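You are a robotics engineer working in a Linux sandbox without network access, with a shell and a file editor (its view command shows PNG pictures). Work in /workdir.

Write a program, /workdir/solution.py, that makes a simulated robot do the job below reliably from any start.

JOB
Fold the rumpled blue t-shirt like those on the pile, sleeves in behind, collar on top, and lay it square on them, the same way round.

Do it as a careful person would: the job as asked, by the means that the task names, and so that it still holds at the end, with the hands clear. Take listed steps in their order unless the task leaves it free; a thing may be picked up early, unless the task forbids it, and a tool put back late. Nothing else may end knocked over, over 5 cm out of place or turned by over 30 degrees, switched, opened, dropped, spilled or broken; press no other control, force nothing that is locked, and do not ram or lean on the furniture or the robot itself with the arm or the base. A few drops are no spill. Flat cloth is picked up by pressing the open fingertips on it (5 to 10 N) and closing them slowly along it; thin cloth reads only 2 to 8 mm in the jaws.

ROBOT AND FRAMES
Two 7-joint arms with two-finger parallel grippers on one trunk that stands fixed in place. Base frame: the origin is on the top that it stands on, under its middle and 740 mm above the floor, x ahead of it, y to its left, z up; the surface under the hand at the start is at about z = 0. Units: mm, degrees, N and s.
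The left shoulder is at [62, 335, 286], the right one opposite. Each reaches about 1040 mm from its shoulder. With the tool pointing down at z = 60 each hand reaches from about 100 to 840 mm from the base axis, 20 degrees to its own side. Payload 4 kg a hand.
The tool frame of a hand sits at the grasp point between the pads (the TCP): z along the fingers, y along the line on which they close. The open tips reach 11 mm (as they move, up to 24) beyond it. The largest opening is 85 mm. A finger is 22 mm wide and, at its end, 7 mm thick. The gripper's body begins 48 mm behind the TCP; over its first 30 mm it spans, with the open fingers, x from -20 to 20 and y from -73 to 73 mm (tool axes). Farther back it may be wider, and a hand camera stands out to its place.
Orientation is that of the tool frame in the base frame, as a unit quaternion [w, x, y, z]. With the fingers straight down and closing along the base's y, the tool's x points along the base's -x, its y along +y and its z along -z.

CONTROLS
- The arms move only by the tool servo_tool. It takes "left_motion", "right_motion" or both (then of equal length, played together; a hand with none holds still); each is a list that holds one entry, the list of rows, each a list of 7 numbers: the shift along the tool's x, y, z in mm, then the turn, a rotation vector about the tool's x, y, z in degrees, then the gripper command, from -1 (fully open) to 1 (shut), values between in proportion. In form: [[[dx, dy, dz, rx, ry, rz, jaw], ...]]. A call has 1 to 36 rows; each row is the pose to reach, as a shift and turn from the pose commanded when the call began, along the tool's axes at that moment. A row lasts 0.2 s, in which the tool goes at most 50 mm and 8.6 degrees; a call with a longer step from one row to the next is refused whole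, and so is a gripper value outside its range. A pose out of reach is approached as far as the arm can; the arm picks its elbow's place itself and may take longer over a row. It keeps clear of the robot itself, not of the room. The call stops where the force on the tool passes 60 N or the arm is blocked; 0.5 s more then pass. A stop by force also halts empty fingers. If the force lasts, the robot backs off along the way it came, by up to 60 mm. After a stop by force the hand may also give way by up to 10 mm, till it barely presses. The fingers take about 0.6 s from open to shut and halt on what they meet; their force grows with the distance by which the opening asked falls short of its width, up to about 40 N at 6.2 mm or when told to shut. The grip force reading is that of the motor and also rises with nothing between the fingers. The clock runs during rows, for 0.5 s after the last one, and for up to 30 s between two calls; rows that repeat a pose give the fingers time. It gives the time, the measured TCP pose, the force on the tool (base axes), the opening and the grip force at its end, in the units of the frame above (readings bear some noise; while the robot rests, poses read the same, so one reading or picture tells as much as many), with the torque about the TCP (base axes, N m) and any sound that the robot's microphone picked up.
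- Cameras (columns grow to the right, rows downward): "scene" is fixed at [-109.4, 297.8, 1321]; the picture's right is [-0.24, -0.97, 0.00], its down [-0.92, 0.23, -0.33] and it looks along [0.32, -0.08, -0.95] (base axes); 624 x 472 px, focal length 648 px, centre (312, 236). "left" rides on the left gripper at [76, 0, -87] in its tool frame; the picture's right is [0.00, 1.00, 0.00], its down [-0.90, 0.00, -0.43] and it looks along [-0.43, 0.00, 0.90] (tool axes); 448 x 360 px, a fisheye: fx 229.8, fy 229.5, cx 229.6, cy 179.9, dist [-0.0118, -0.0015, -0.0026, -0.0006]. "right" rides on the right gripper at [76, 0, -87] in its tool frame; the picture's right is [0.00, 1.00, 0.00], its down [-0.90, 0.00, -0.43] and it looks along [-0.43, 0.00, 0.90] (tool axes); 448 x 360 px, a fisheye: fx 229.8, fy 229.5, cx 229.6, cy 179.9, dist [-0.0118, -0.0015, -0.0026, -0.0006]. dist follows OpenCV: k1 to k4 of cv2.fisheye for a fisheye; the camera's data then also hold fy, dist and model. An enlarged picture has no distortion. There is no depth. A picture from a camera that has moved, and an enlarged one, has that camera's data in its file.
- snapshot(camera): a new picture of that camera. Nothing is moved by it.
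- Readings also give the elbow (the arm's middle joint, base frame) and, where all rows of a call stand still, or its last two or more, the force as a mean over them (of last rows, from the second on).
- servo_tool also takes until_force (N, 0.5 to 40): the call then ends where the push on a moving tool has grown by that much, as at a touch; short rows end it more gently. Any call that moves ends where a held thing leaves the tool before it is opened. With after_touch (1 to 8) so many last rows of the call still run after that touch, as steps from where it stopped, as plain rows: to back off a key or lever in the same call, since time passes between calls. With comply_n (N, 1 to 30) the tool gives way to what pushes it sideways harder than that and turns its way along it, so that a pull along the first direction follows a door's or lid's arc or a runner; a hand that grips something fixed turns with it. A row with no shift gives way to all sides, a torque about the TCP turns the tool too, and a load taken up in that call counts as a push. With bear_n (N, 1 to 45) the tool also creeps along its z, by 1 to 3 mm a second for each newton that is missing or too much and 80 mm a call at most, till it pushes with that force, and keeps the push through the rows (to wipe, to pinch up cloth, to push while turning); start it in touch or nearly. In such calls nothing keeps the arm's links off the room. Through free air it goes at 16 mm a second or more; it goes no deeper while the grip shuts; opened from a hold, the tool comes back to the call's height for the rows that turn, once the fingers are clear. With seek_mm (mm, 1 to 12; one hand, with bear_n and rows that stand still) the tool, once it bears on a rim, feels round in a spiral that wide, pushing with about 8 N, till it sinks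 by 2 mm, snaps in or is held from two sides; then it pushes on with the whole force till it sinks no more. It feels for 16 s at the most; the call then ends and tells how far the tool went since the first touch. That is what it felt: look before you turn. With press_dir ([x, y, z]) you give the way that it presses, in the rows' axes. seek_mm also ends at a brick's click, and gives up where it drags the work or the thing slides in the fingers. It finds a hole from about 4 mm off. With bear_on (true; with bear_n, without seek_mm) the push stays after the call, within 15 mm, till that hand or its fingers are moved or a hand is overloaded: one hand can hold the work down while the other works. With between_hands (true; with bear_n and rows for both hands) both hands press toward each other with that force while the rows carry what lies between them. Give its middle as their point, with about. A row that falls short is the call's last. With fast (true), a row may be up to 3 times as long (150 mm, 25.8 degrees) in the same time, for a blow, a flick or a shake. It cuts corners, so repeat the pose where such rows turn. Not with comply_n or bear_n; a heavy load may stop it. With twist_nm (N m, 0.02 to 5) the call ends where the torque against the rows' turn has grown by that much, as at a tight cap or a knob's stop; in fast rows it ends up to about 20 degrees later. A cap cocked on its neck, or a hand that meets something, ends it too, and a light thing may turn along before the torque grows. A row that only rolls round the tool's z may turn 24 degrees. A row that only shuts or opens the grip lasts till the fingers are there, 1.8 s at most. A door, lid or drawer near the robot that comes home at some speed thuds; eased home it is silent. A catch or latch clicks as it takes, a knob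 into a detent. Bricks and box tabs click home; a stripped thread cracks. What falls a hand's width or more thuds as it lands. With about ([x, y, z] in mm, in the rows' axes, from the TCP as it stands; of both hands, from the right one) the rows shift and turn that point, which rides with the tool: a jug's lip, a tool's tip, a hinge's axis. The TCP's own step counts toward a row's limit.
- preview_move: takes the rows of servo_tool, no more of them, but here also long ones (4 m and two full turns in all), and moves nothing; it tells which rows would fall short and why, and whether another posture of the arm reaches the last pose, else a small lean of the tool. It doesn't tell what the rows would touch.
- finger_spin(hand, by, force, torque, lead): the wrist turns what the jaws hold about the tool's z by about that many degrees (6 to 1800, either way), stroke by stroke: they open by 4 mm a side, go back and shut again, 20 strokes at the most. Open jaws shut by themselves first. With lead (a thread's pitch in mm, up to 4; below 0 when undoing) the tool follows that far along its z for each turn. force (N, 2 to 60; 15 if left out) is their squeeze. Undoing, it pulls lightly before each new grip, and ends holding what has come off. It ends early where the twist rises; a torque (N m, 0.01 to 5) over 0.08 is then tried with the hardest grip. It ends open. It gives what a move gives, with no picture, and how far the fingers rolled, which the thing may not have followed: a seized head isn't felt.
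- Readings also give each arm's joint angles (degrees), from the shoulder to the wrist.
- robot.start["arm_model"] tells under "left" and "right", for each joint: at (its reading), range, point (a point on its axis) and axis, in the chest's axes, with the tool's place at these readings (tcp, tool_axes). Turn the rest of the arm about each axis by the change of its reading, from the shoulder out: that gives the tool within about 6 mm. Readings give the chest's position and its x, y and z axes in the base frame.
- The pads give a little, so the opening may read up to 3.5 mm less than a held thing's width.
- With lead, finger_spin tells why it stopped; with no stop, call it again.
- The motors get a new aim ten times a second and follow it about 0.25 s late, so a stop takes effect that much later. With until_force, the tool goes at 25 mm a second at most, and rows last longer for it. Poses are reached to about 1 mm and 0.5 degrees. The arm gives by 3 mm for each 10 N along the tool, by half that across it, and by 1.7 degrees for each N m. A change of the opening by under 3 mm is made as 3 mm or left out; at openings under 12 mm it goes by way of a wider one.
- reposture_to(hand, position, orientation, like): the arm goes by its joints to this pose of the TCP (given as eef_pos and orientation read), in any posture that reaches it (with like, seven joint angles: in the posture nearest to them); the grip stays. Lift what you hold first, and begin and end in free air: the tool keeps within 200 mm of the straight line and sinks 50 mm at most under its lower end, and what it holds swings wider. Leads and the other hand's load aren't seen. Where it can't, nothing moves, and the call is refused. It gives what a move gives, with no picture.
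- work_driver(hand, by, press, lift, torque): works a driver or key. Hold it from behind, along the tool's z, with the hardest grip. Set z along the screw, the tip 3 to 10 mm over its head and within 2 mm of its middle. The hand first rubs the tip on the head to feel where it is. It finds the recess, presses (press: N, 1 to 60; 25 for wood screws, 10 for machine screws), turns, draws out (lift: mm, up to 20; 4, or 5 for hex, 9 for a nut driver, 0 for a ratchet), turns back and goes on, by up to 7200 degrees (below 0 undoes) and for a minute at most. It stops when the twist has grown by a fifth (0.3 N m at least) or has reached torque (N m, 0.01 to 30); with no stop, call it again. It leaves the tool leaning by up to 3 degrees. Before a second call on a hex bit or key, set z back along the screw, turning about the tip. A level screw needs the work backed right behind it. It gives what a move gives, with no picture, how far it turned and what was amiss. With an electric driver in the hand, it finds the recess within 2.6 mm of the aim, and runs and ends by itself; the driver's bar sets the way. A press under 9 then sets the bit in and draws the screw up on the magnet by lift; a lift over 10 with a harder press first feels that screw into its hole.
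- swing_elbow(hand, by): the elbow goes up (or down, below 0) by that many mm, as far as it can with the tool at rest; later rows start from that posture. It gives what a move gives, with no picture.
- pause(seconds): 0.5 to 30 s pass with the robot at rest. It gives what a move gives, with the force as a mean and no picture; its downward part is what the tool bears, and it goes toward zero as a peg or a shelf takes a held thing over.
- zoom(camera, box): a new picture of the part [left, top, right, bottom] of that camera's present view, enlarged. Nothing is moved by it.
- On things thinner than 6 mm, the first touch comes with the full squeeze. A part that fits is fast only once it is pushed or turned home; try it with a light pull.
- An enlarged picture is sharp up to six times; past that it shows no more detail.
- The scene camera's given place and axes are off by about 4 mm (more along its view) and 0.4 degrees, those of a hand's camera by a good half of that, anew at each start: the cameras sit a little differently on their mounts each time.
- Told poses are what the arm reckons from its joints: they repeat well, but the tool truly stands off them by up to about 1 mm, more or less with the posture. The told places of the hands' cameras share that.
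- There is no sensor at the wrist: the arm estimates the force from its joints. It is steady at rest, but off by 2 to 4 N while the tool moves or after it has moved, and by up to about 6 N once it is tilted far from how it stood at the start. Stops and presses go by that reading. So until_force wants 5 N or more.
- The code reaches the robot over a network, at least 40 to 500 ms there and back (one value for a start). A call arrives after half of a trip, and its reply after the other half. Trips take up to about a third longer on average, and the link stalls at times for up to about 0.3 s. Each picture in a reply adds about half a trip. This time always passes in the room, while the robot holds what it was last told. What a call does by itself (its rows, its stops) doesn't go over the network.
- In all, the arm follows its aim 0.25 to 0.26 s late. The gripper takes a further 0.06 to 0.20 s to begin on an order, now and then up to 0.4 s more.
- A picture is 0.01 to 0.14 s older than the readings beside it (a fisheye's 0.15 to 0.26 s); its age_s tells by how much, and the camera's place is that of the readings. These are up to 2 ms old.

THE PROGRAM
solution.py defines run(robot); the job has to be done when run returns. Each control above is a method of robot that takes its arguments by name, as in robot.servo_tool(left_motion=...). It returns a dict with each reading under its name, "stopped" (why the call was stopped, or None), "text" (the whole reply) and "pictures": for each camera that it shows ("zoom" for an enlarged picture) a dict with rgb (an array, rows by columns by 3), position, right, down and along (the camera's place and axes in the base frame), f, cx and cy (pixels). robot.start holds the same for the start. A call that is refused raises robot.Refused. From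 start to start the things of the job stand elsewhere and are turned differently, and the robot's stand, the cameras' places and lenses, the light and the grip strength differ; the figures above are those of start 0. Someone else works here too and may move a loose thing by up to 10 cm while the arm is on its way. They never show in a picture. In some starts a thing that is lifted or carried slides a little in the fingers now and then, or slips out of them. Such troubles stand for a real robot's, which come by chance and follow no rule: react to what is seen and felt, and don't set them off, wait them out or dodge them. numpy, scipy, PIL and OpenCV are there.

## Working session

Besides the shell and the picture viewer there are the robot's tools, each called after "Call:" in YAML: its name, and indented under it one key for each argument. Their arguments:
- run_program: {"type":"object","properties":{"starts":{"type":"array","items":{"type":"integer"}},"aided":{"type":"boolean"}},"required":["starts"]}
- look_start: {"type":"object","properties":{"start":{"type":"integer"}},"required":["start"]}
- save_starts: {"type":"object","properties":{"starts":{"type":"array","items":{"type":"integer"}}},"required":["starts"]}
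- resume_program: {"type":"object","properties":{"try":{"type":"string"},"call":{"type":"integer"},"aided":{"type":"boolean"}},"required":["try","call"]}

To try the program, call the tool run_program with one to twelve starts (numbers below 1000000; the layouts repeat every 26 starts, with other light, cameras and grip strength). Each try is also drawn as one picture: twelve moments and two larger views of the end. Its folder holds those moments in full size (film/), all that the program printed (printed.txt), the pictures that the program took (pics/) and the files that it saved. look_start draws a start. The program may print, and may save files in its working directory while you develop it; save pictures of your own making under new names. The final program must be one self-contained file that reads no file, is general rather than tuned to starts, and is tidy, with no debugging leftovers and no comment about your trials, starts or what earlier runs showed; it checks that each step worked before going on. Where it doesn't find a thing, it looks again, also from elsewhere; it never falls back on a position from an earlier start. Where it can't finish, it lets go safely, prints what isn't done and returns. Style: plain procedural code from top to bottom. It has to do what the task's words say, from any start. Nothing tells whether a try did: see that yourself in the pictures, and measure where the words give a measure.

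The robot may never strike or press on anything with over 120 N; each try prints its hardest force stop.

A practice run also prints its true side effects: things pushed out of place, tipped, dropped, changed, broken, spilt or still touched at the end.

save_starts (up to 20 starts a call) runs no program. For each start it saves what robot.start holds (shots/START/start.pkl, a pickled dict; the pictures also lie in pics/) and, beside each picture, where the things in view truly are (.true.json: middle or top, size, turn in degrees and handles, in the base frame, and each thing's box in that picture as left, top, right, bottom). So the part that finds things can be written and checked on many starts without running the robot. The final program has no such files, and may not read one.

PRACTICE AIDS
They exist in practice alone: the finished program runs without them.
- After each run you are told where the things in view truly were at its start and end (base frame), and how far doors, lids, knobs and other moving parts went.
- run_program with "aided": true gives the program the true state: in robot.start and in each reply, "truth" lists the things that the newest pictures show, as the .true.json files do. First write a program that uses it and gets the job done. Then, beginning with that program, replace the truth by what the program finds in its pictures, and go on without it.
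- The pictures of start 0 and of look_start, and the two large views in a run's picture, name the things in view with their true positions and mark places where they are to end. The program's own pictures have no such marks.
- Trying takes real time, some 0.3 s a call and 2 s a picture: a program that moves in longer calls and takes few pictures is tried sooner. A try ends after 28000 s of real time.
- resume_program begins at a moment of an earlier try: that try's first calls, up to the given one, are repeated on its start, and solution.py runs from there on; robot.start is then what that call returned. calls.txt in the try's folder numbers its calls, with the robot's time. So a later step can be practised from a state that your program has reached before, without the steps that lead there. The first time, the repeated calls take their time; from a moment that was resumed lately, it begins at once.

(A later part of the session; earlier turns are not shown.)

```bash
cd /workdir; cat src/1_head.py src/2_move.py
```

```text
"""Fold a rumpled t-shirt like those on the pile and lay it square on them.

The shirt is shaken out by taking its lowest point from hand to hand, and laid
down so that its shoulders show. Hung from the shoulders, it is laid down
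doubled to the length of the pile. Hung from one side fold, it is laid on the
pile so that both sides and sleeves end behind. A look after each step decides
the next one.

Places on the table are complex numbers x + iy, in mm. A frame is a pair
(origin, unit direction). A shirt's frame has its origin between the two neck
points, and its direction points out of the collar.
"""
from contextlib import suppress
from itertools import product

import cv2
import numpy as np
from scipy import ndimage, stats
from scipy.spatial.transform import Rotation
import time, traceback  #dev

HANDS = ("left", "right")
OTHER = {"left": "right", "right": "left"}
OUTWARD = {"left": 1, "right": -1}

# Robot: links, fingertips past the TCP, and the camera mast that leans back between the arms.
SHOULDER_Z, UPPER_ARM, FOREARM, HAND, TIPS = 286, 421, 314, 334, 24
POST, POST_GAP = -50 + 0j, 92
MAST = np.r_[np.linspace([25, 0, 0], [-265, 0, 1100], 23), np.linspace([45, 0, 110], [-110, 0, 110], 4),
             np.linspace([-52, 0, 852], [-160, 0, 852], 3), [[-85, 0, 785]]]
LOOK_Z = 400
OPEN, NARROW, SHUT = 85, 50, 0

# The neighbouring bench: its height over the table, and the distance that hands keep from it.
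BENCH_Z, BENCH_GAP = 160, 65

# Garment: its pattern, and its size when folded.
SHIRT_LENGTH, SHIRT_HALF, SLEEVE_HALF = 660, 245, 349
NECK_HALF, NECK_DIP, SEAM_HALF, SEAM_DOWN, SLEEVE_DOWN = 73, 25, 204, 62, 189
SLEEVE_SHAPE = np.array([-80 + 225j, -189 + 349j, -298 + 254j, -278 + 231j])
HEM_SHAPE = np.array([-470 + 245j, -660 + 245j, -660 + 55j])
FOLD_LENGTH, FOLD_HALF, PILE_Z = 364, 142, 39
HEAP_AREA = 75000

# What the jaws read at least when they hold a fold of the doubled shirt.
DOUBLE_FOLD = 5.8

# The bands of the print: from and to below the neck, half width, and how much redder and bluer than the cloth.
PRINT_BANDS = (157, 195, 102, 1, 0.6), (202, 208, 101, 0.8, 0), (217, 229, 89, 0.8, 0)
PRINT_DOWN = 185

# Laying: how far the hands travel, and how far from the middle they take the cloth.
SPREAD_RUN, FLAT_RUN, WIDE_GRIP = 430, 480, 222

# Where folds are aimed, from the neck and from the middle; they roll a little as they are laid.
WAIST_LINE, NEAR_LINE, FAR_LINE = 354, 149, 162

# No new shaking is begun after this many seconds.
TIME_LIMIT = 1200

# The plan view into which pictures are drawn.
CELL, CORNER, CELLS = 2.5, -650 - 950j, 640
PLAN = CORNER + CELL * (np.arange(CELLS)[:, None] + 1j * np.arange(CELLS))

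rig = {}
world = {}
V = {}  #dev


def log(*a):  #dev
    with open("log.txt", "a") as f: print(*a, file=f)  #dev


def ri(a):  #dev
    a = np.asarray(a)  #dev
    if np.iscomplexobj(a): a = np.stack([a.real, a.imag], -1)  #dev
    return str(np.round(a).astype(int).tolist()).replace(" ", "")  #dev


def fr(f):  #dev
    return f"{ri(f[0])}@{bearing(f[1]):.1f}"  #dev


def turn(degrees):
    return np.exp(1j * np.radians(degrees))


def bearing(vector):
    return np.degrees(np.angle(vector))


def near(angle, middle, period=360):
    """The equivalent of an angle that lies nearest to middle."""
    return middle + (angle - middle + period / 2) % period - period / 2


def over(value, limit=0):
    return np.maximum(value - limit, 0)


def place(frame, points):
    return frame[0] + frame[1] * points


def local(frame, points):
    return (points - frame[0]) / frame[1]


def along_line(corners, count=None):
    """Points on a line through corners, CELL apart."""
    run = np.cumsum(abs(np.diff(corners, prepend=corners[0])))
    return np.interp(np.arange(0, run[-1], CELL), run, corners)[:count]


def mesh(along, across):
    return (np.asarray(along)[:, None] + 1j * np.asarray(across)).ravel()


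def unit(vector):
    return vector / (abs(vector) + 1e-9)


def inside(box, points):
    """Depth of points in a rectangle, given as (centre frame, half length, half width)."""
    points = local(box[0], points)
    return np.minimum(box[1] - abs(points.real), box[2] - abs(points.imag))


# ------------------------------------------------------------------ moving
# A hand's state is [x, y, z of the shut fingertips, yaw, gap, lean x, lean y].

def aim(point=None, z=np.nan, yaw=np.nan, gap=np.nan, lean=None):
    """A goal for a hand; what is left out stays as it is."""
    point, lean = (complex(np.nan, np.nan) if v is None else v for v in (point, lean))
    return np.array([point.real, point.imag, z, yaw, gap, lean.real, lean.imag])


def leg(goals, step=45, rows=1, paired=False):
    """One stretch of a move: mm a row, least rows, and whether cloth joins the hands."""
    return goals, step, rows, paired


def both(**goal):
    return {hand: aim(**goal) for hand in HANDS}


def spots(states=None):
    return {hand: complex(*state[:2]) for hand, state in (states or rig["state"]).items()}


def spot(hand):
    return spots()[hand]


def swing(points, goals):
    """How far the line between the hands turns when they go from points to goals."""
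    return near(bearing(goals["left"] - goals["right"]), 90) - near(bearing(points["left"] - points["right"]), 90)


def heading(hand, point):
    """Bearing from the arm's base, with the seam of the angle toward the post."""
    return near(bearing(point - rig["base"][hand]), 80 * OUTWARD[hand])


def least_tilt(radius, z):
    """The smallest outward tilt of the tool with which the arm gets there in comfort."""
    tilt = np.radians(np.arange(-35, 95, 0.5))
    out = radius[:, None] - HAND * np.sin(tilt)
    up = z[:, None] + HAND * np.cos(tilt) - SHOULDER_Z
    span = np.hypot(out, up)
    elbow = np.arccos(np.clip((span ** 2 - UPPER_ARM ** 2 - FOREARM ** 2) / (2 * UPPER_ARM * FOREARM), -1, 1))
    shoulder = np.arctan2(out, up) - np.arctan2(FOREARM * np.sin(elbow), UPPER_ARM + FOREARM * np.cos(elbow))
    wrist = np.degrees(np.pi - tilt - shoulder - elbow)
    cost = over(span, 715) + over(270, span) + 5 * over(wrist, 104) + 1e-3 * abs(tilt)
    return np.degrees(tilt[np.argmin(cost, axis=1)])


def poses(hand, states):
    """TCP positions and orientations for rows of states."""
    out = states[:, 0] + 1j * states[:, 1] - rig["base"][hand]
    lean = least_tilt(abs(out), states[:, 2]) * out / abs(out) + states[:, 5] + 1j * states[:, 6]
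    level = np.zeros(len(states))
    rotation = (Rotation.from_rotvec(np.c_[lean.imag, -lean.real, level], degrees=True)
                * Rotation.from_rotvec(np.c_[level, level, states[:, 3]], degrees=True)
                * Rotation.from_rotvec([np.pi, 0, 0]))
    return states[:, :3] - rotation.apply([0, 0, TIPS]), rotation


def measured(hand):
    w, x, y, z = rig["reading"][hand + "_orientation"]
    return np.array(rig["reading"][hand + "_eef_pos"], float), Rotation.from_quat([x, y, z, w])


def resync(hand):
    """Take the hand's state from its reading."""
    position, rotation = rig["sent"][hand] = measured(hand)
    state = rig["state"][hand]
    state[:3] = position + rotation.apply([0, 0, TIPS])
    x, y, z = rotation.apply([0, 0, 1])
    lean = np.degrees(np.arccos(np.clip(-z, -1, 1))) * turn(bearing(complex(x, y)))
    upright = Rotation.from_rotvec([-lean.imag, lean.real, 0], degrees=True) * rotation
    state[3] = near(bearing(complex(*upright.apply([1, 0, 0])[:2])), state[3])
    out = spot(hand) - rig["base"][hand]
    lean -= least_tilt(np.array([abs(out)]), state[2:3])[0] * out / abs(out)
    state[5:] = lean.real, lean.imag


def keep(reply):
    rig["reading"] = {**rig["reading"], **reply}
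    cap("all")  #dev
    r = rig["reading"]; rig["n"] = rig.get("n", 0) + 1  #dev
    log(" ", rig["n"], "t", r["t"], "real %.0f" % (time.time() - rig["t0"]), r.get("stopped") or "", *[f"{h[0]}{ri(r[h + '_eef_pos'])} f{ri(r[h + '_contact_force'])} o{r[h + '_opening']} J{ri(r[h + '_joint angles'])}" for h in HANDS])  #dev
    return reply


def between(start, end, paired):
    """States on the way, about 10 mm apart: round each arm's base, or round the middle of a pair."""
    shares = np.linspace(0, 1, 6 + int(max(np.linalg.norm(end[hand][:3] - start[hand][:3]) for hand in start) / 10))
    states = {hand: start[hand] + shares[:, None] * (end[hand] - start[hand]) for hand in start}
    for hand in start:
        if paired:
            centre_a, centre_b = sum(spots(start).values()) / 2, sum(spots(end).values()) / 2
            middle = 90 * OUTWARD[hand]
        else:
            centre_a = centre_b = rig["base"][hand]
            middle = 80 * OUTWARD[hand]
        a, b = spots(start)[hand] - centre_a, spots(end)[hand] - centre_b
        by = near(bearing(b), middle) - near(bearing(a), middle)
        point = centre_a + shares * (centre_b - centre_a) + a * (1 + shares * (abs(b / a) - 1)) * turn(shares * by)
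        states[hand][:, 0], states[hand][:, 1] = point.real, point.imag
    return states


def squeeze(points, others, distance):
    """For rows of points: the cost of coming within a distance of other points."""
    gaps = np.linalg.norm(points[:, :, None] - others, axis=-1).min(axis=(1, 2))
    return over(distance, gaps) ** 2 / 15


def posture(hand, states):
    """Points along an arm for rows of states, and the cost of each for the joints and for what stands fixed."""
    positions, rotations = poses(hand, states)
    base, axis = rig["base"][hand], rotations.apply([0, 0, 1])
    wrist = positions - (HAND - TIPS) * axis
    out = wrist[:, 0] + 1j * wrist[:, 1] - base
    aside = out / unit(states[:, 0] + 1j * states[:, 1] - base)
    line = np.copysign(abs(out), aside.real) + 1j * (wrist[:, 2] - SHOULDER_Z)
    span = abs(line)
    upper = UPPER_ARM * unit(line) * np.exp(1j * np.arccos(np.clip((span ** 2 + UPPER_ARM ** 2 - FOREARM ** 2) / (2 * span * UPPER_ARM), -1, 1)))
    elbow = base + upper.real * unit(out) * np.sign(aside.real)
    elbow = np.c_[elbow.real, elbow.imag, SHOULDER_Z + upper.imag]
    fore = (wrist - elbow) / np.linalg.norm(wrist - elbow, axis=1, keepdims=True)
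    points = np.stack([*np.linspace([[base.real, base.imag, SHOULDER_Z]], elbow, 5)[2:], *np.linspace(elbow, wrist, 5)[1:],
                       *np.linspace(wrist, positions - 85 * axis, 4)[1:]], axis=1)
    bend = np.degrees(np.arccos(np.clip((fore * axis).sum(1), -1, 1)))
    roll = rotations.inv().apply(fore) @ [1, 1j, 0]
    cost = 3 * (over(span, 724) + over(265, span)) + 6 * over(bend, 107) + 6 * abs(roll) * over(abs(bearing(roll)), 155)
    cost += over(130, abs(out)) * abs(unit(aside).imag) + 3 * over(100, points[:, -1, 2])
    points = np.concatenate([points, (positions + rotations.apply([55, 0, -87]))[:, None]], axis=1)
    columns = np.concatenate([np.linspace([foot.real, foot.imag, 0], [foot.real, foot.imag, SHOULDER_Z + 110 * (arm != hand)], 7)
                              for arm, foot in rig["base"].items()])
    by_bench = np.minimum(inside(world["bench"], points @ [1, 1j, 0]), BENCH_Z - points[..., 2]).max(1)
    return points, cost + squeeze(points, MAST, 100) + squeeze(points, columns, 120) + over(by_bench, -65) ** 2 / 5


def steer(states):
    """Lean and turn a pair of hands, step by step, so that the arms keep clear. Tells the worst cost on the way."""
    (left, left_cost), (right, right_cost) = (posture(hand, states[hand]) for hand in HANDS)
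    if (left_cost + right_cost + squeeze(left, right[:, None], 130)).max() < 2 and all(abs(way[0, 5:]).max() < 3 for way in states.values()):
        return 0
    nudges = np.zeros((75, 7))
    nudges[:, [3, 5, 6]] = np.stack(np.meshgrid([0, -5, 5], [0, -2, 2, -4, 4], [0, -2, 2, -4, 4]), -1).reshape(-1, 3)
    arms, changes, worst = {"left": left[0], "right": right[0]}, {hand: np.zeros_like(states[hand]) for hand in HANDS}, 0
    for i in range(1, len(left)):
        for hand in HANDS:
            change = changes[hand][i - 1] + nudges
            options = states[hand][i] + change
            points, cost = posture(hand, options)
            cost += squeeze(points, arms[OTHER[hand]], 130)
            best = np.argmin(cost + 0.3 * np.hypot(options[:, 5], options[:, 6]) + 0.5 * abs(change[:, 3]))
            changes[hand][i], arms[hand], worst = change[best], points[best], max(worst, cost[best])
    for hand in HANDS:
        states[hand][1:] += ndimage.gaussian_filter1d(changes[hand], 1.5, axis=0, mode="nearest")[1:]
    return worst


def take_turns(states):
    """Let two free hands go together, or one after the other where that keeps the arms farther apart."""
    left, right = (posture(hand, states[hand])[0] for hand in HANDS)
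    run = np.arange(len(left))
    early, late = np.r_[run, 0 * run + run[-1]], np.r_[0 * run, run]
    orders = (run, run), (early, late), (late, early)
    costs = [squeeze(left[i], right[j][:, None], 170).max() + 15 * (i is not run) for i, j in orders]
    if np.argmin(costs) or min(costs) > 100: log("   turns", ri(costs))  #dev
    return {hand: states[hand][order] for hand, order in zip(HANDS, orders[np.argmin(costs)])}


def rows_of(now, legs):
    """The state of each hand in every row of legs that begin at now, and the worst cost of steering."""
    fast = max(one[1] for one in legs) > 48
    paths, worst = {hand: [] for hand in now}, 0
    for goals, step, rows, paired in legs:
        end = {hand: np.where(np.isnan(goals.get(hand, aim())), now[hand], goals.get(hand, aim())) for hand in now}
        for hand in HANDS * paired:
            end[hand][3] += swing(spots(now), spots(end)) * np.isnan(goals[hand][3])
        states = between(now, end, paired)
        if paired:
            worst = max(worst, steer(states))
        elif len(goals) > 1:
            states = take_turns(states)
        need = 0
        for hand, way in states.items():
            positions, rotations = poses(hand, way)
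            shift = np.maximum(np.linalg.norm(np.diff(way[:, :3], axis=0), axis=1) / step,
                               np.linalg.norm(np.diff(positions, axis=0), axis=1) / (130 if fast else 46))
            twist = np.degrees((rotations[:-1].inv() * rotations[1:]).magnitude()) / (14 if fast else 7)
            need = np.maximum(np.maximum(need, (rows - 1e-6) / len(shift)), np.maximum(shift, twist))
        total = np.r_[0, np.cumsum(need)]
        at_rows = np.linspace(0, total[-1], int(np.ceil(total[-1])) + 1)[1:]
        for hand, way in states.items():
            paths[hand].extend(np.transpose([np.interp(at_rows, total, column) for column in way.T]))
        now = {hand: way[-1] for hand, way in states.items()}
    return {hand: np.array(path) for hand, path in paths.items()}, worst


def send(paths, options):
    """Play up to 36 states a hand. Tells why the call stopped, if it did."""
    motions, ends = {}, {}
    for hand, states in paths.items():
        positions, rotations = poses(hand, states)
        position, rotation = rig["sent"][hand]
        rows = np.c_[rotation.inv().apply(positions - position),
                     (rotation.inv() * rotations).as_rotvec(degrees=True),
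                     np.clip(1 - 2 * states[:, 4] / OPEN, -1, 1)]
        motions[hand + "_motion"] = [rows.tolist()]
        ends[hand] = positions[-1], rotations[-1]
    try:
        stopped = keep(rig["robot"].servo_tool(**motions, **options))["stopped"]
    except rig["robot"].Refused as refusal:
        log("REFUSED", refusal)  #dev
        keep(rig["robot"].pause(seconds=0.5))
        stopped = str(refusal)
    for hand, (position, rotation) in ends.items():
        rig["state"][hand], rig["sent"][hand] = paths[hand][-1].copy(), (position, rotation)
        true_position, true_rotation = measured(hand)
        miss = np.linalg.norm(true_position - position)
        if stopped or "bear_n" in options or miss > 4 or (true_rotation.inv() * rotation).magnitude() > 0.025:
            if "bear_n" not in options: log("   OFF", hand, ri(true_position - position), round(np.degrees((true_rotation.inv() * rotation).magnitude()), 1), [l[:200] for l in rig["reading"]["text"].split("\n") if "row" in l])  #dev
            resync(hand)
        if stopped:
            opening = rig["reading"][hand + "_opening"]
            rig["state"][hand][4] = SHUT if opening < 18 else opening
        if miss > 60 and not stopped and "bear_n" not in options:
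            stopped = "the %s arm fell short" % hand
    return stopped


def move(*legs, **options):
    """Play legs one after another. A stop raises RuntimeError, unless a touch was asked for."""
    paths, worst = rows_of({hand: rig["state"][hand] for hand in HANDS if any(hand in one[0] for one in legs)}, legs)
    if worst > 5: log("   steered %.0f" % worst, [ri(p[np.argmax(np.hypot(*p[:, 5:].T)), 5:]) for p in paths.values()])  #dev
    if max(one[1] for one in legs) > 48:
        options["fast"] = True
    for first in range(0, max(map(len, paths.values())), 36):
        stopped = send({hand: path[first:first + 36] for hand, path in paths.items()}, options)
        if stopped and "until_force" in options:
            return
        if stopped:
            raise RuntimeError(stopped)


def rest(hand, radius=340):
    """The goal at which an empty hand is out of the way."""
    return aim(rig["base"][hand] + radius * turn(30 * OUTWARD[hand]), LOOK_Z, 30 * OUTWARD[hand], OPEN, 0j)


def unwind(allowed):
    """Bring each arm whose elbow has swivelled more than allowed to rest by its joints, so that it has room to turn again."""
    for attempt, hand in product(range(3), HANDS):
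        if abs(rig["reading"][hand + "_joint angles"][2]) < max(allowed, 30 * attempt):
            continue
        if rig["state"][hand][2] < 300:
            with suppress(RuntimeError):
                move(leg({hand: aim(z=LOOK_Z)}, 60))
        state = rest(hand, 400 + 50 * attempt)
        if holds(hand):
            state[2], state[4] = 600, SHUT
        positions, rotations = poses(hand, state[None])
        x, y, z, w = rotations[0].as_quat().tolist()
        try:
            keep(rig["robot"].reposture_to(hand=hand, position=positions[0].tolist(), orientation=[w, x, y, z],
                                           like=[-OUTWARD[hand] * float(state[3]), 15, 0, 72, 0, 95, 0]))
        except rig["robot"].Refused as refusal:
            log("REFUSED", refusal)  #dev
            continue
        rig["state"][hand] = state
        resync(hand)


def holds(hand):
    return rig["state"][hand][4] == SHUT and rig["reading"][hand + "_opening"] > 0.5


def check_hold(*hands):
    for hand in hands:
        if not holds(hand):
            raise RuntimeError("the %s hand has lost the shirt" % hand)


def wrist_turn(hand, point, closing, spin):
    """The yaw, from the arm's heading, at which a hand closes along a line and has room for a spin."""
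    return near(bearing(1j * closing) - heading(hand, point), -np.clip(spin / 2, -75, 75), 180)


def spin_to(points, goals):
    """How far each wrist turns when a pair of hands goes from points to goals."""
    return {hand: swing(points, goals) - bearing(goals[hand] - base) + bearing(points[hand] - base) for hand, base in rig["base"].items()}


def gather(points, approach, press=7, shifts=None):
    """After the legs of an approach, press the open fingertips on the cloth at points and shut them."""
    floors = {hand: (PILE_Z + 10) * (in_pile(point) > -35) for hand, point in points.items()}
    move(*approach, *[leg({hand: aim(z=floors[hand] + z) for hand in points}, step) for z, step in ((55, 70), (16, 30), (3, 10))])
    shifts = shifts or dict.fromkeys(points, 0)
    try:
        move(leg({hand: aim() for hand in points}, rows=2),
             leg({hand: aim(spot(hand) + 0.6 * shifts[hand], gap=20) for hand in points}, rows=3),
             leg({hand: aim(spot(hand) + shifts[hand], gap=SHUT) for hand in points}), bear_n=press)
    except RuntimeError:
        move(leg({hand: aim(gap=SHUT) for hand in points}))
    check_hold(*points)


def pinch(points, closings, goals=None, gap=NARROW, **options):
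    """Pinch the cloth at points, with the fingers shutting along closings.

    A pair of hands is turned so that it can go on to goals. Near the bench a hand leans away from it.
    """
    above = {}
    for hand, point in points.items():
        yaw = heading(hand, point) + wrist_turn(hand, point, closings[hand], spin_to(points, goals)[hand] if goals else 0)
        lean = np.clip(0.45 * (inside(world["bench"], point) + 135), 0, 24) * (world["bench"][0][1] / turn(yaw)).real * turn(yaw)
        above[hand] = aim(point, 240, yaw, gap, lean)
    gather(points, [leg(above, 100)], **options)


def pair_leg(points, z, step=45):
    """A leg for two hands that cloth joins; they stay above the pile."""
    lowest = {hand: (PILE_Z + 10) * (in_pile(points[hand]) > -25) for hand in HANDS}
    return leg({hand: aim(points[hand], max(z, lowest[hand])) for hand in HANDS}, step, paired=True)


def spanned(points, span):
    """Two points, moved along their line till they are span apart."""
    middle = sum(points.values()) / 2
    return {hand: middle + unit(point - middle) * span / 2 for hand, point in points.items()}


def gates(points):
    """The places that a pair of hands passes on its way to points, if those are beside the robot or behind it."""
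    middle, span = sum(points.values()) / 2, abs(points["left"] - points["right"])
    if abs(middle.imag) > 420:
        passes = [(440 - 380j, 45)] * int(middle.real < 330)
    else:
        passes = [(190 - 110j, 20), (-170 - 170j, -5)] * int(middle.real < 0)
    lines = [centre + span / 2 * turn(way) * np.array([1, -1]) for centre, way in passes]
    return [dict(zip(HANDS, line if middle.imag < 0 else line.conj()[::-1])) for line in lines]


def come_back():
    """Take the hands back through the gates that they have passed."""
    passed = [gate for gate in rig["gates"][::-1] if sum(gate.values()).real > sum(spots().values()).real - 200]
    if passed:
        z = max(rig["state"]["left"][2], 400)
        move(pair_leg(spots(), z - 100, 60), *[pair_leg(gate, z, 60) for gate in passed])
    rig["gates"] = []


def let_go(hands, gap=36):
    """Open the hands and draw them out of the cloth."""
    move(leg({hand: aim(gap=gap) for hand in hands}, rows=2))
    draw_out(hands)


def draw_out(hands):
    tips = {hand: rig["state"][hand][:3] - rig["sent"][hand][1].apply([0, 0, 55]) for hand in hands}
    move(leg({hand: aim(complex(*tip[:2]), tip[2]) for hand, tip in tips.items()}, 25),
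         leg({hand: aim(z=max(tip[2], 200)) for hand, tip in tips.items()}, 50, paired=len(hands) > 1))
```

```bash
cd /workdir; sed -n 1,330p src/5_job.py
```

```text
# ------------------------------------------------------------------ the steps of the job

def glance(stands):
    """Pictures from hands at (degrees outward, radius, yaw outward)."""
    move(leg({hand: aim(rig["base"][hand] + radius * turn(out * OUTWARD[hand]), LOOK_Z, yaw * OUTWARD[hand], OPEN, 0j)
              for hand, (out, radius, yaw) in stands.items()}, 100), leg({}, rows=2))
    return [photo(hand) for hand in stands]


def survey():
    """Find the table, the bench beside it, the pile and roughly the shirt."""
    unwind(0)
    pictures = []
    for out, radius in ((30, 380), (-15, 380), (75, 380), (160, 330)):
        if "pile" in world:
            break
        pictures += glance(dict.fromkeys(HANDS, (out, radius, out)))
        if out < 75:
            continue
        for hand in HANDS:
            if out < 90 and rig["dazzled"][OTHER[hand]] and not rig["dazzled"][hand]:
                pictures += glance({hand: (-65, 560, 0)})
        clear = [picture for picture in pictures if not glaring(picture)]
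        views = [plan_view(picture, 0) for picture in (clear if len(clear) > 3 else pictures)]
        world["table"] = find_table(views)
        world["on_table"] = inside(world["table"], PLAN) > 0
        world["bench"] = find_bench([plan_view(picture, BENCH_Z) for picture in clear or pictures])
        log("table", fr(world["table"][0]), ri(world["table"][1:]), "bench", fr(world["bench"][0]), ri(world["bench"][1:]))  #dev
        cloth = np.any([view["cloth"] for view in views], axis=0) & world["on_table"]
        printed = np.any([opened(view["print"], 3) for view in views], axis=0) & world["on_table"]
        for centre in patches(printed) + (patches(opened(cloth, 21)) if out > 90 else []):
            if "pile" not in world:
                locate_pile(centre)
    if "pile" not in world:
        raise RuntimeError("I can't find the pile")
    loose = opened(cloth & (inside(pile_box(), PLAN) < -40), 21)
    if not loose.any():
        raise RuntimeError("I can't find the shirt")
    return PLAN[loose]


def locate_pile(centre):
    for _ in range(2):
        frame = find_pile(view_of(centre + 230 * turn(np.arange(0, 360, 45)), PILE_Z - 5), centre)
        if frame:
            world["pile"] = frame
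            if abs(pile_box()[0][0] - centre) < 60:
                return
            centre = pile_box()[0][0]


def ring(points, margin=30):
    """A few points round a set of points."""
    ways = turn(np.arange(0, 360, 30))
    return points[np.argmax((points / ways[:, None]).real, axis=1)] + margin * ways


def seek_shirt(points):
    """A view of the loose shirt, which is looked for at points and then all over the table."""
    parts = [place(world["table"][0], along + mesh([-250, 250], [-300, 300])) for along in (0, 350, -350)]
    for area in (ring(points), *parts):
        view = find_shirt(view_of(area))
        if view["pile_moved"]:
            log("PILE MOVED")  #dev
            locate_pile(pile_box()[0][0])
            view = find_shirt(view)
        if view["shirt"].any():
            return view
    return None


def see_shirt(points):
    """A view of the loose shirt, which is expected at points, with its yoke and its chest where they show; or None."""
    for _ in range(3):
        view = seek_shirt(points)
        if view is None:
            break
        view["yoke"], view["edges"] = find_yoke(view)
        view["chest"] = find_print(view, view["shirt"])
        if view["yoke"] or view["chest"]:
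            points = place(view["yoke"], top_edge(np.linspace(-250, 250, 9))) if view["yoke"] else place(view["chest"], mesh([-200, -WAIST_LINE], [-230, 230]))
            if sample(view["seen"], points).all():
                break
            continue
        cut = ndimage.binary_dilation(view["shirt"]) & ~view["seen"] & world["on_table"]
        if cut.sum() * CELL < 200:
            break
        points = np.r_[PLAN[view["shirt"]], PLAN[cut] + 0.3 * (PLAN[cut] - PLAN[view["shirt"]].mean())]
    return view


def take_heap(view):
    """Take a heap by its top. Tells the hand."""
    eye = complex(*view["eye"][:2])
    centre = eye + 0.9 * (PLAN[view["shirt"]].mean() - eye)
    hand = min(HANDS, key=lambda h: strain(h, centre, 190) + 15 * (h == sleeve_hand()))
    log("heap", hand, ri(centre))  #dev
    move(leg({hand: aim(centre, 240, heading(hand, centre), OPEN, 0j), OTHER[hand]: rest(OTHER[hand])}, 100),
         leg({hand: aim(z=130)}, 60), leg({hand: aim(z=72)}, 25), leg({hand: aim(gap=20)}, rows=2), leg({hand: aim(gap=SHUT)}))
    check_hold(hand)
    return hand


def corner_for(hand, view, target=None):
    """The cost and the place of pinching a corner of the shirt: near target, or else far out."""
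    cloth = view["shirt"] | ~view["known"]
    depth = depth_in(cloth)
    rim = PLAN[view["shirt"] & (depth > 12) & (depth < 16)]
    if not len(rim):
        rim = PLAN[view["shirt"]]
    out = abs(rim - PLAN[view["shirt"]].mean())
    cost = 0.3 * (out.max() - out) if target is None else 1.5 * abs(rim - target)
    cost += 500 * sample(ndimage.uniform_filter(cloth.astype(np.float32), 45), rim)
    cost += 5 * crowding(rim, 25) + 3 * hindrance(rim, 15) + 2 * strain(hand, rim, 250, 750)
    cost += sum(3 * over(60, abs(rim - point)) for point in world["missed"][-3:])
    return cost.min(), rim[np.argmin(cost)]


def take_corner(view, hand, point):
    """Pinch the shirt at a point by its outline."""
    world["missed"].append(point)
    move(leg({OTHER[hand]: rest(OTHER[hand])}, 100))
    pinch({hand: point}, {hand: any_closing(hand, point, 1j * (point - PLAN[view["shirt"]].mean()))})
    world["missed"].pop()


def trail(holder, top, first=()):
    """Hang the shirt from one hand and lay its lowest part on the table.

    Tells the tip of that tail, the way in which it was drawn, and the length that hung.
    """
    taker, run, sink = OTHER[holder], 430, 310

    def cost(frame):
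        total = sum(crowding(place(frame, s), 120) for s in (30, 110, 190)) + crowding(place(frame, 300), 60) + crowding(place(frame, run), 20) / 2
        total = total + 3 * sum(strain(taker, place(frame, s), 300, 690) for s in (20, 190)) + sum(by_bench(place(frame, s), 90) for s in (0, run)) / 2
        total = total + 3 * sum(strain(holder, place(frame, s), 250, 720) for s in (0, run / 2, run))
        total = total + 3 * clash({taker: place(frame, 190), holder: place(frame, run)})
        return total + 0.1 * abs(place(frame, run) - rig["base"][holder]) + 0.1 * abs(frame[0] - rig["base"][taker]) + 0.03 * abs(frame[0] - spot(holder))

    frame, worst = best_frame(cost)
    log("trail", holder, fr(frame), "cost %.0f" % worst)  #dev
    rig["busy"] = place(frame, np.array([0, run / 2, run]))
    _, stand = look(place(frame, mesh([-70, 260], [-110, 110])), hands=[taker])
    start = frame[0]
    legs = [*first, leg({holder: aim(z=max(rig["state"][holder][2], 200))}, 60),
            leg({holder: aim(start, min(top + 80, 800), heading(holder, start), lean=0j), taker: stand}, 80), leg({}, rows=2)]
    for _ in range(3):
        move(*legs, *[leg({holder: aim(place(frame, share * run), top - share * sink)}, 55) for share in (0, 0.25, 0.5, 0.75, 1)])
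        check_hold(holder)
        points = local(frame, PLAN[find_shirt(plan_view(photo(taker)))["shirt"]])
        points = points[(abs(points.imag) < 200) & (points.real > -200)]
        landing = np.min(points.real, initial=run)
        length = top - landing * sink / run
        log("tail top %.0f landing %.0f" % (top, landing))  #dev
        if landing < -50 and top < 700:
            top = min(top + 250, 790)
        elif landing > 220:
            top = max(length + 50 if landing < 330 else top - 230, sink + 90)
        else:
            tip = points[np.argmin(points.real)]
            return place(frame, points[abs(points - tip) < 32].mean()), frame[1], length
        legs = [leg({holder: aim(start, min(top + 60, 800))}, 80), leg({}, rows=2)]
    raise RuntimeError("no tail of the shirt shows on the table")


def tauten(grips, most):
    """Draw the hands apart till the cloth between them pulls. Tells the grips, as far apart as they then are."""
    span = abs(spot("left") - spot("right"))
    move(pair_leg(spanned(spots(), span + most), rig["state"]["left"][2], 5), until_force=6)
    check_hold(*HANDS)
    log("taut %.0f from %.0f, grips %.0f" % (abs(spot("left") - spot("right")) - 5, span, abs(grips["left"] - grips["right"])))  #dev
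    return spanned(grips, abs(spot("left") - spot("right")) - 5)


def lift(shift, z):
    """Raise what both hands have pinched, toward the bulk of the cloth."""
    move(leg(both(z=60), 35), pair_leg({hand: spot(hand) + shift for hand in HANDS}, z, 60))
    check_hold(*HANDS)


def carry(*legs):
    """Move the hanging shirt and let it come to rest."""
    move(*legs, leg({}, rows=3))
    check_hold(*HANDS)


def laying(frame, grips, path):
    """Legs that take the grips through a path of (offset in the frame, z)."""
    return [pair_leg(placed(frame, grips, offset), z) for offset, z in path]


def lay(legs):
    move(*legs, leg(both(gap=36), rows=2))
    draw_out(HANDS)


def plan_spread(half, sleeve):
    """Where to lay a shirt that hangs by a sleeve and a hem corner, so that its shoulders or its free sleeve can be taken.

    Tells the cost, the frame of the held line at the end, and each hand's side in it.
    """
    landmarks = np.array([-80 + 330j, -239 + 270j, -330 + 150j, -345 - 40j, -100 + 315j, -355 - 5j, -365 - 165j])

    def cost(frame, side):
        grips = apart(side * half)
        total = 1.5 * path_cost(frame, grips, [-SPREAD_RUN], [-180, 0])
        total = total + sum(overhang(point, 0) for point in placed(frame, grips).values())
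        total = total + sum(2 * overhang(place(frame, point), most) for most, points in
                            ((-100, [0]), (0, [-200j, 200j]), (150, mesh([-380], [-250, 250])), (150, mesh([-SPREAD_RUN], [-130, 130]))) for point in points)
        total = total + swept_cost(frame, -SPREAD_RUN, 0, half, 85) + 120 * over(frame[1].real)
        for hand in HANDS:
            *neck, one, other, tip = (place(frame, point) for point in (landmarks if side * OUTWARD[hand] > 0 else landmarks.conj()))
            bad = sum(crowding(point, 45) for point in neck) + 2 * crowding(other, 60)
            bad = bad + hindrance(one, 25) + hindrance(other, 25) + 2 * either_way(one, other, 280, 720)
            bad = bad + 0.6 * (crowding(tip, 50) + by_bench(tip, 25))
            total = total + (1.0 if hand == sleeve else 0.15) * np.minimum(bad, 250 + 0.1 * bad)
        return total

    (frame, worst), side = min(((best_frame(lambda f: cost(f, side)), side) for side in (1, -1)), key=lambda option: option[0][1])
    return worst, frame, side


def spread(hang, sleeve):
    """Draw the shirt taut between the hands and lay it down. Tells the stage and where it lies."""
    worst, frame, side = plan_spread(hang / 2, sleeve)
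    log("spread", sleeve, fr(frame), side, "cost %.0f" % worst); V["sleeve"] = sleeve  #dev
    slack, wider = (placed(frame, apart(side * span / 2), 120 - SPREAD_RUN) for span in (hang - 170, hang - 110))
    low = min(HANDS, key=lambda hand: rig["state"][hand][2])
    move(leg({low: aim(z=150)}, 60), leg({hand: aim(point, 560, heading(hand, point)) for hand, point in slack.items()}, 70, paired=True),
         pair_leg(wider, 560, 30))
    check_hold(*HANDS)
    grips = tauten(apart(side), 190)
    world["held"] = frame, abs(grips["left"] - grips["right"])
    lay(laying(frame, grips, ((-SPREAD_RUN, 510), (5 - SPREAD_RUN, 425), (-SPREAD_RUN / 2, 232), (0, 40))))
    return "spread", place(frame, mesh([-420, -80], grips[sleeve].imag * np.array([1, -0.6])))


def shake_out(holder, top, sleeve, at_end=False):
    """Pass the lowest point from hand to hand till a sleeve and the far corner of the hem are held, and lay the shirt out.

    The hand named sleeve is likely to get the sleeve. The first grip is kept only if it is at an end of the shirt.
    """
    first = ()
    for attempt in range(6):
        tip, way, length = trail(holder, top, first)
        taker = OTHER[holder]
        log("tip", ri(tip), "hang %.0f" % length)  #dev
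        try:
            pinch({taker: tip}, {taker: any_closing(taker, tip, 1j * way)})
        except RuntimeError:
            let_go([taker])
            first = ()
            continue
        if length > 715 - 30 * over(attempt, 1) and holds(holder) and at_end:
            return spread(length, sleeve)
        first = [leg({holder: aim(gap=OPEN), taker: aim(z=70)}, rows=3),
                 leg({holder: aim(spot(holder) + 30 * way, max(rig["state"][holder][2] + 60, 330)), taker: aim(z=200)}, 70)]
        holder, top, at_end = taker, 790, True
    raise RuntimeError("the shirt doesn't hang out")


def shoulder_grips(view):
    """Where each hand takes a shoulder, on the table and in the frame of the shirt face up, and the cost of reaching there.

    The farther out the shoulders are taken, the flatter the shirt hangs.
    """
    pattern, up = along_line(top_edge(np.arange(NECK_HALF, WIDE_GRIP + 2.0))), face_up(view, view["yoke"])
    at = np.flatnonzero(pattern.imag > 180)[::-3]
    on_table, in_frame = view["edges"][:, at] - 13 * view["yoke"][1], pattern[at] - 13
    single = np.minimum(2 * crowding(on_table, 15), 70) + hindrance(on_table, 5)
    options = []
    for hands in (HANDS, HANDS[::-1]):
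        reach = pair_cost(dict(zip(hands, (on_table[0][:, None], on_table[1]))), 230, 770) + np.add.outer(*single)
        cost = reach - 0.5 * np.add.outer(in_frame.imag, in_frame.imag)
        i, j = np.unravel_index(np.argmin(cost), cost.shape)
        grips = dict(zip(hands, (in_frame[i].conj(), in_frame[j]) if up else (in_frame[i], in_frame[j].conj())))
        awkward = 3 * over(world["flat"][np.sign(grips["left"].imag)], 150)
        options.append((cost[i, j] + 0.25 * world["flat"][np.sign(grips["left"].imag)] + awkward,
                        dict(zip(hands, (on_table[0, i], on_table[1, j]))), grips, reach[i, j] + awkward))
    return min(options, key=lambda option: option[0])[1:]


def plan_flat(grips):
    """Where to lay the shirt flat from these grips, so that its chest shows and its waist can be taken.

    Tells the cost, the frame and how far the hands travel. With little room, the hem stays crumpled below the waist.
    """
    def cost(frame, run):
        start = grips["left"].real - run
        total = 2 * path_cost(frame, grips, [-run], [-180, 0]) + 3 * sum(overhang(point, -10) for point in placed(frame, grips).values())
        total = total + np.minimum(*(2.5 * pinch_cost(placed(frame, apart(side * 205), -WAIST_LINE), frame[1], 20)
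                                     + 0.3 * world["doubled"][side] for side in (1, -1)))
        total = total + 3 * sum(crowding(place(frame, p), 15) for p in mesh([-170, -235], [-100, 0, 100]))
        total = total + 0.5 * sum(crowding(place(frame, p), 15) for p in mesh([-300, -400], [-SHIRT_HALF, 0, SHIRT_HALF]))
        total = total + sum(overhang(place(frame, p), 90) for p in mesh([-60, start + 40], [-SHIRT_HALF, SHIRT_HALF]))
        total = total + sum(by_bench(place(frame, p), -50) for p in mesh([start - 20], [-SHIRT_HALF, 0, SHIRT_HALF]))
        total = total + 0.3 * pile_cost(frame, start, -90, SHIRT_HALF, 10) + swept_cost(frame, start - 40, -100, SHIRT_HALF, 55)
        return total + 0.1 * swept_cost(frame, -290, -150, SLEEVE_HALF, 50) + 0.7 * over(FLAT_RUN, run) - 0.1 * over(run, FLAT_RUN)

    (frame, worst), run = min(((best_frame(lambda f: cost(f, run)), run) for run in FLAT_RUN + np.array([-100, -50, 0, 80])), key=lambda option: option[0][1])
    return worst, frame, run


def lay_flat(view, points, grips):
    """Hang the shirt by its shoulders and lay it flat, face up."""
    middle, gap = sum(points.values()) / 2, 44
    closings = {hand: any_closing(hand, point, view["yoke"][1]) for hand, point in points.items()}
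    shifts = {hand: closings[hand] * (unit(middle - point) / closings[hand]).real * gap / 2 for hand, point in points.items()}
    grips = {hand: point - 1j * np.sign(point.imag) * (3 + abs(shifts[hand])) for hand, point in grips.items()}
    worst, goal, run = plan_flat(grips)
    log("lay flat", fr(view["yoke"]), "up" if face_up(view, view["yoke"]) else "down", ri(list(points.values())), ri(list(grips.values())), "to", fr(goal), "cost %.0f" % worst, "run", run, "left", np.sign(grips["left"].imag))  #dev
    pinch(points, closings, goals=placed(goal, grips), gap=gap, shifts=shifts)
    lift(0.6 * (PLAN[view["shirt"]].mean() - middle), 450)
    grips = tauten(grips, 70 + over(abs(grips["left"] - grips["right"]), abs(points["left"] - points["right"])))
    carry(pair_leg(placed(goal, grips, 0.6 * over(FLAT_RUN, run) - run), 690, 60))
    lay(laying(goal, grips, ((-run, 40 + 0.85 * run), (-run / 2, 40 + 0.42 * run), (0, 35))))
    world["laid"] = goal  #dev
    return "flat", place(goal, mesh([-120, -420], [-250, 250]))


def side_grips(side, collar_hand, length=FOLD_LENGTH):
    """The two places on a side fold by which the doubled shirt is carried; the one at the collar takes the hem too."""
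    hem = 2 * length - SHIRT_LENGTH + 6
    return {collar_hand: 1j * side * NEAR_LINE - max(hem, 55) - V.get("hemgrip", 38), OTHER[collar_hand]: 1j * side * NEAR_LINE + 22 - length}


def to_pile(pile, grips):
    """The legs that carry the doubled shirt over the pile, and those that lay its far side outward and its front back over that.
```

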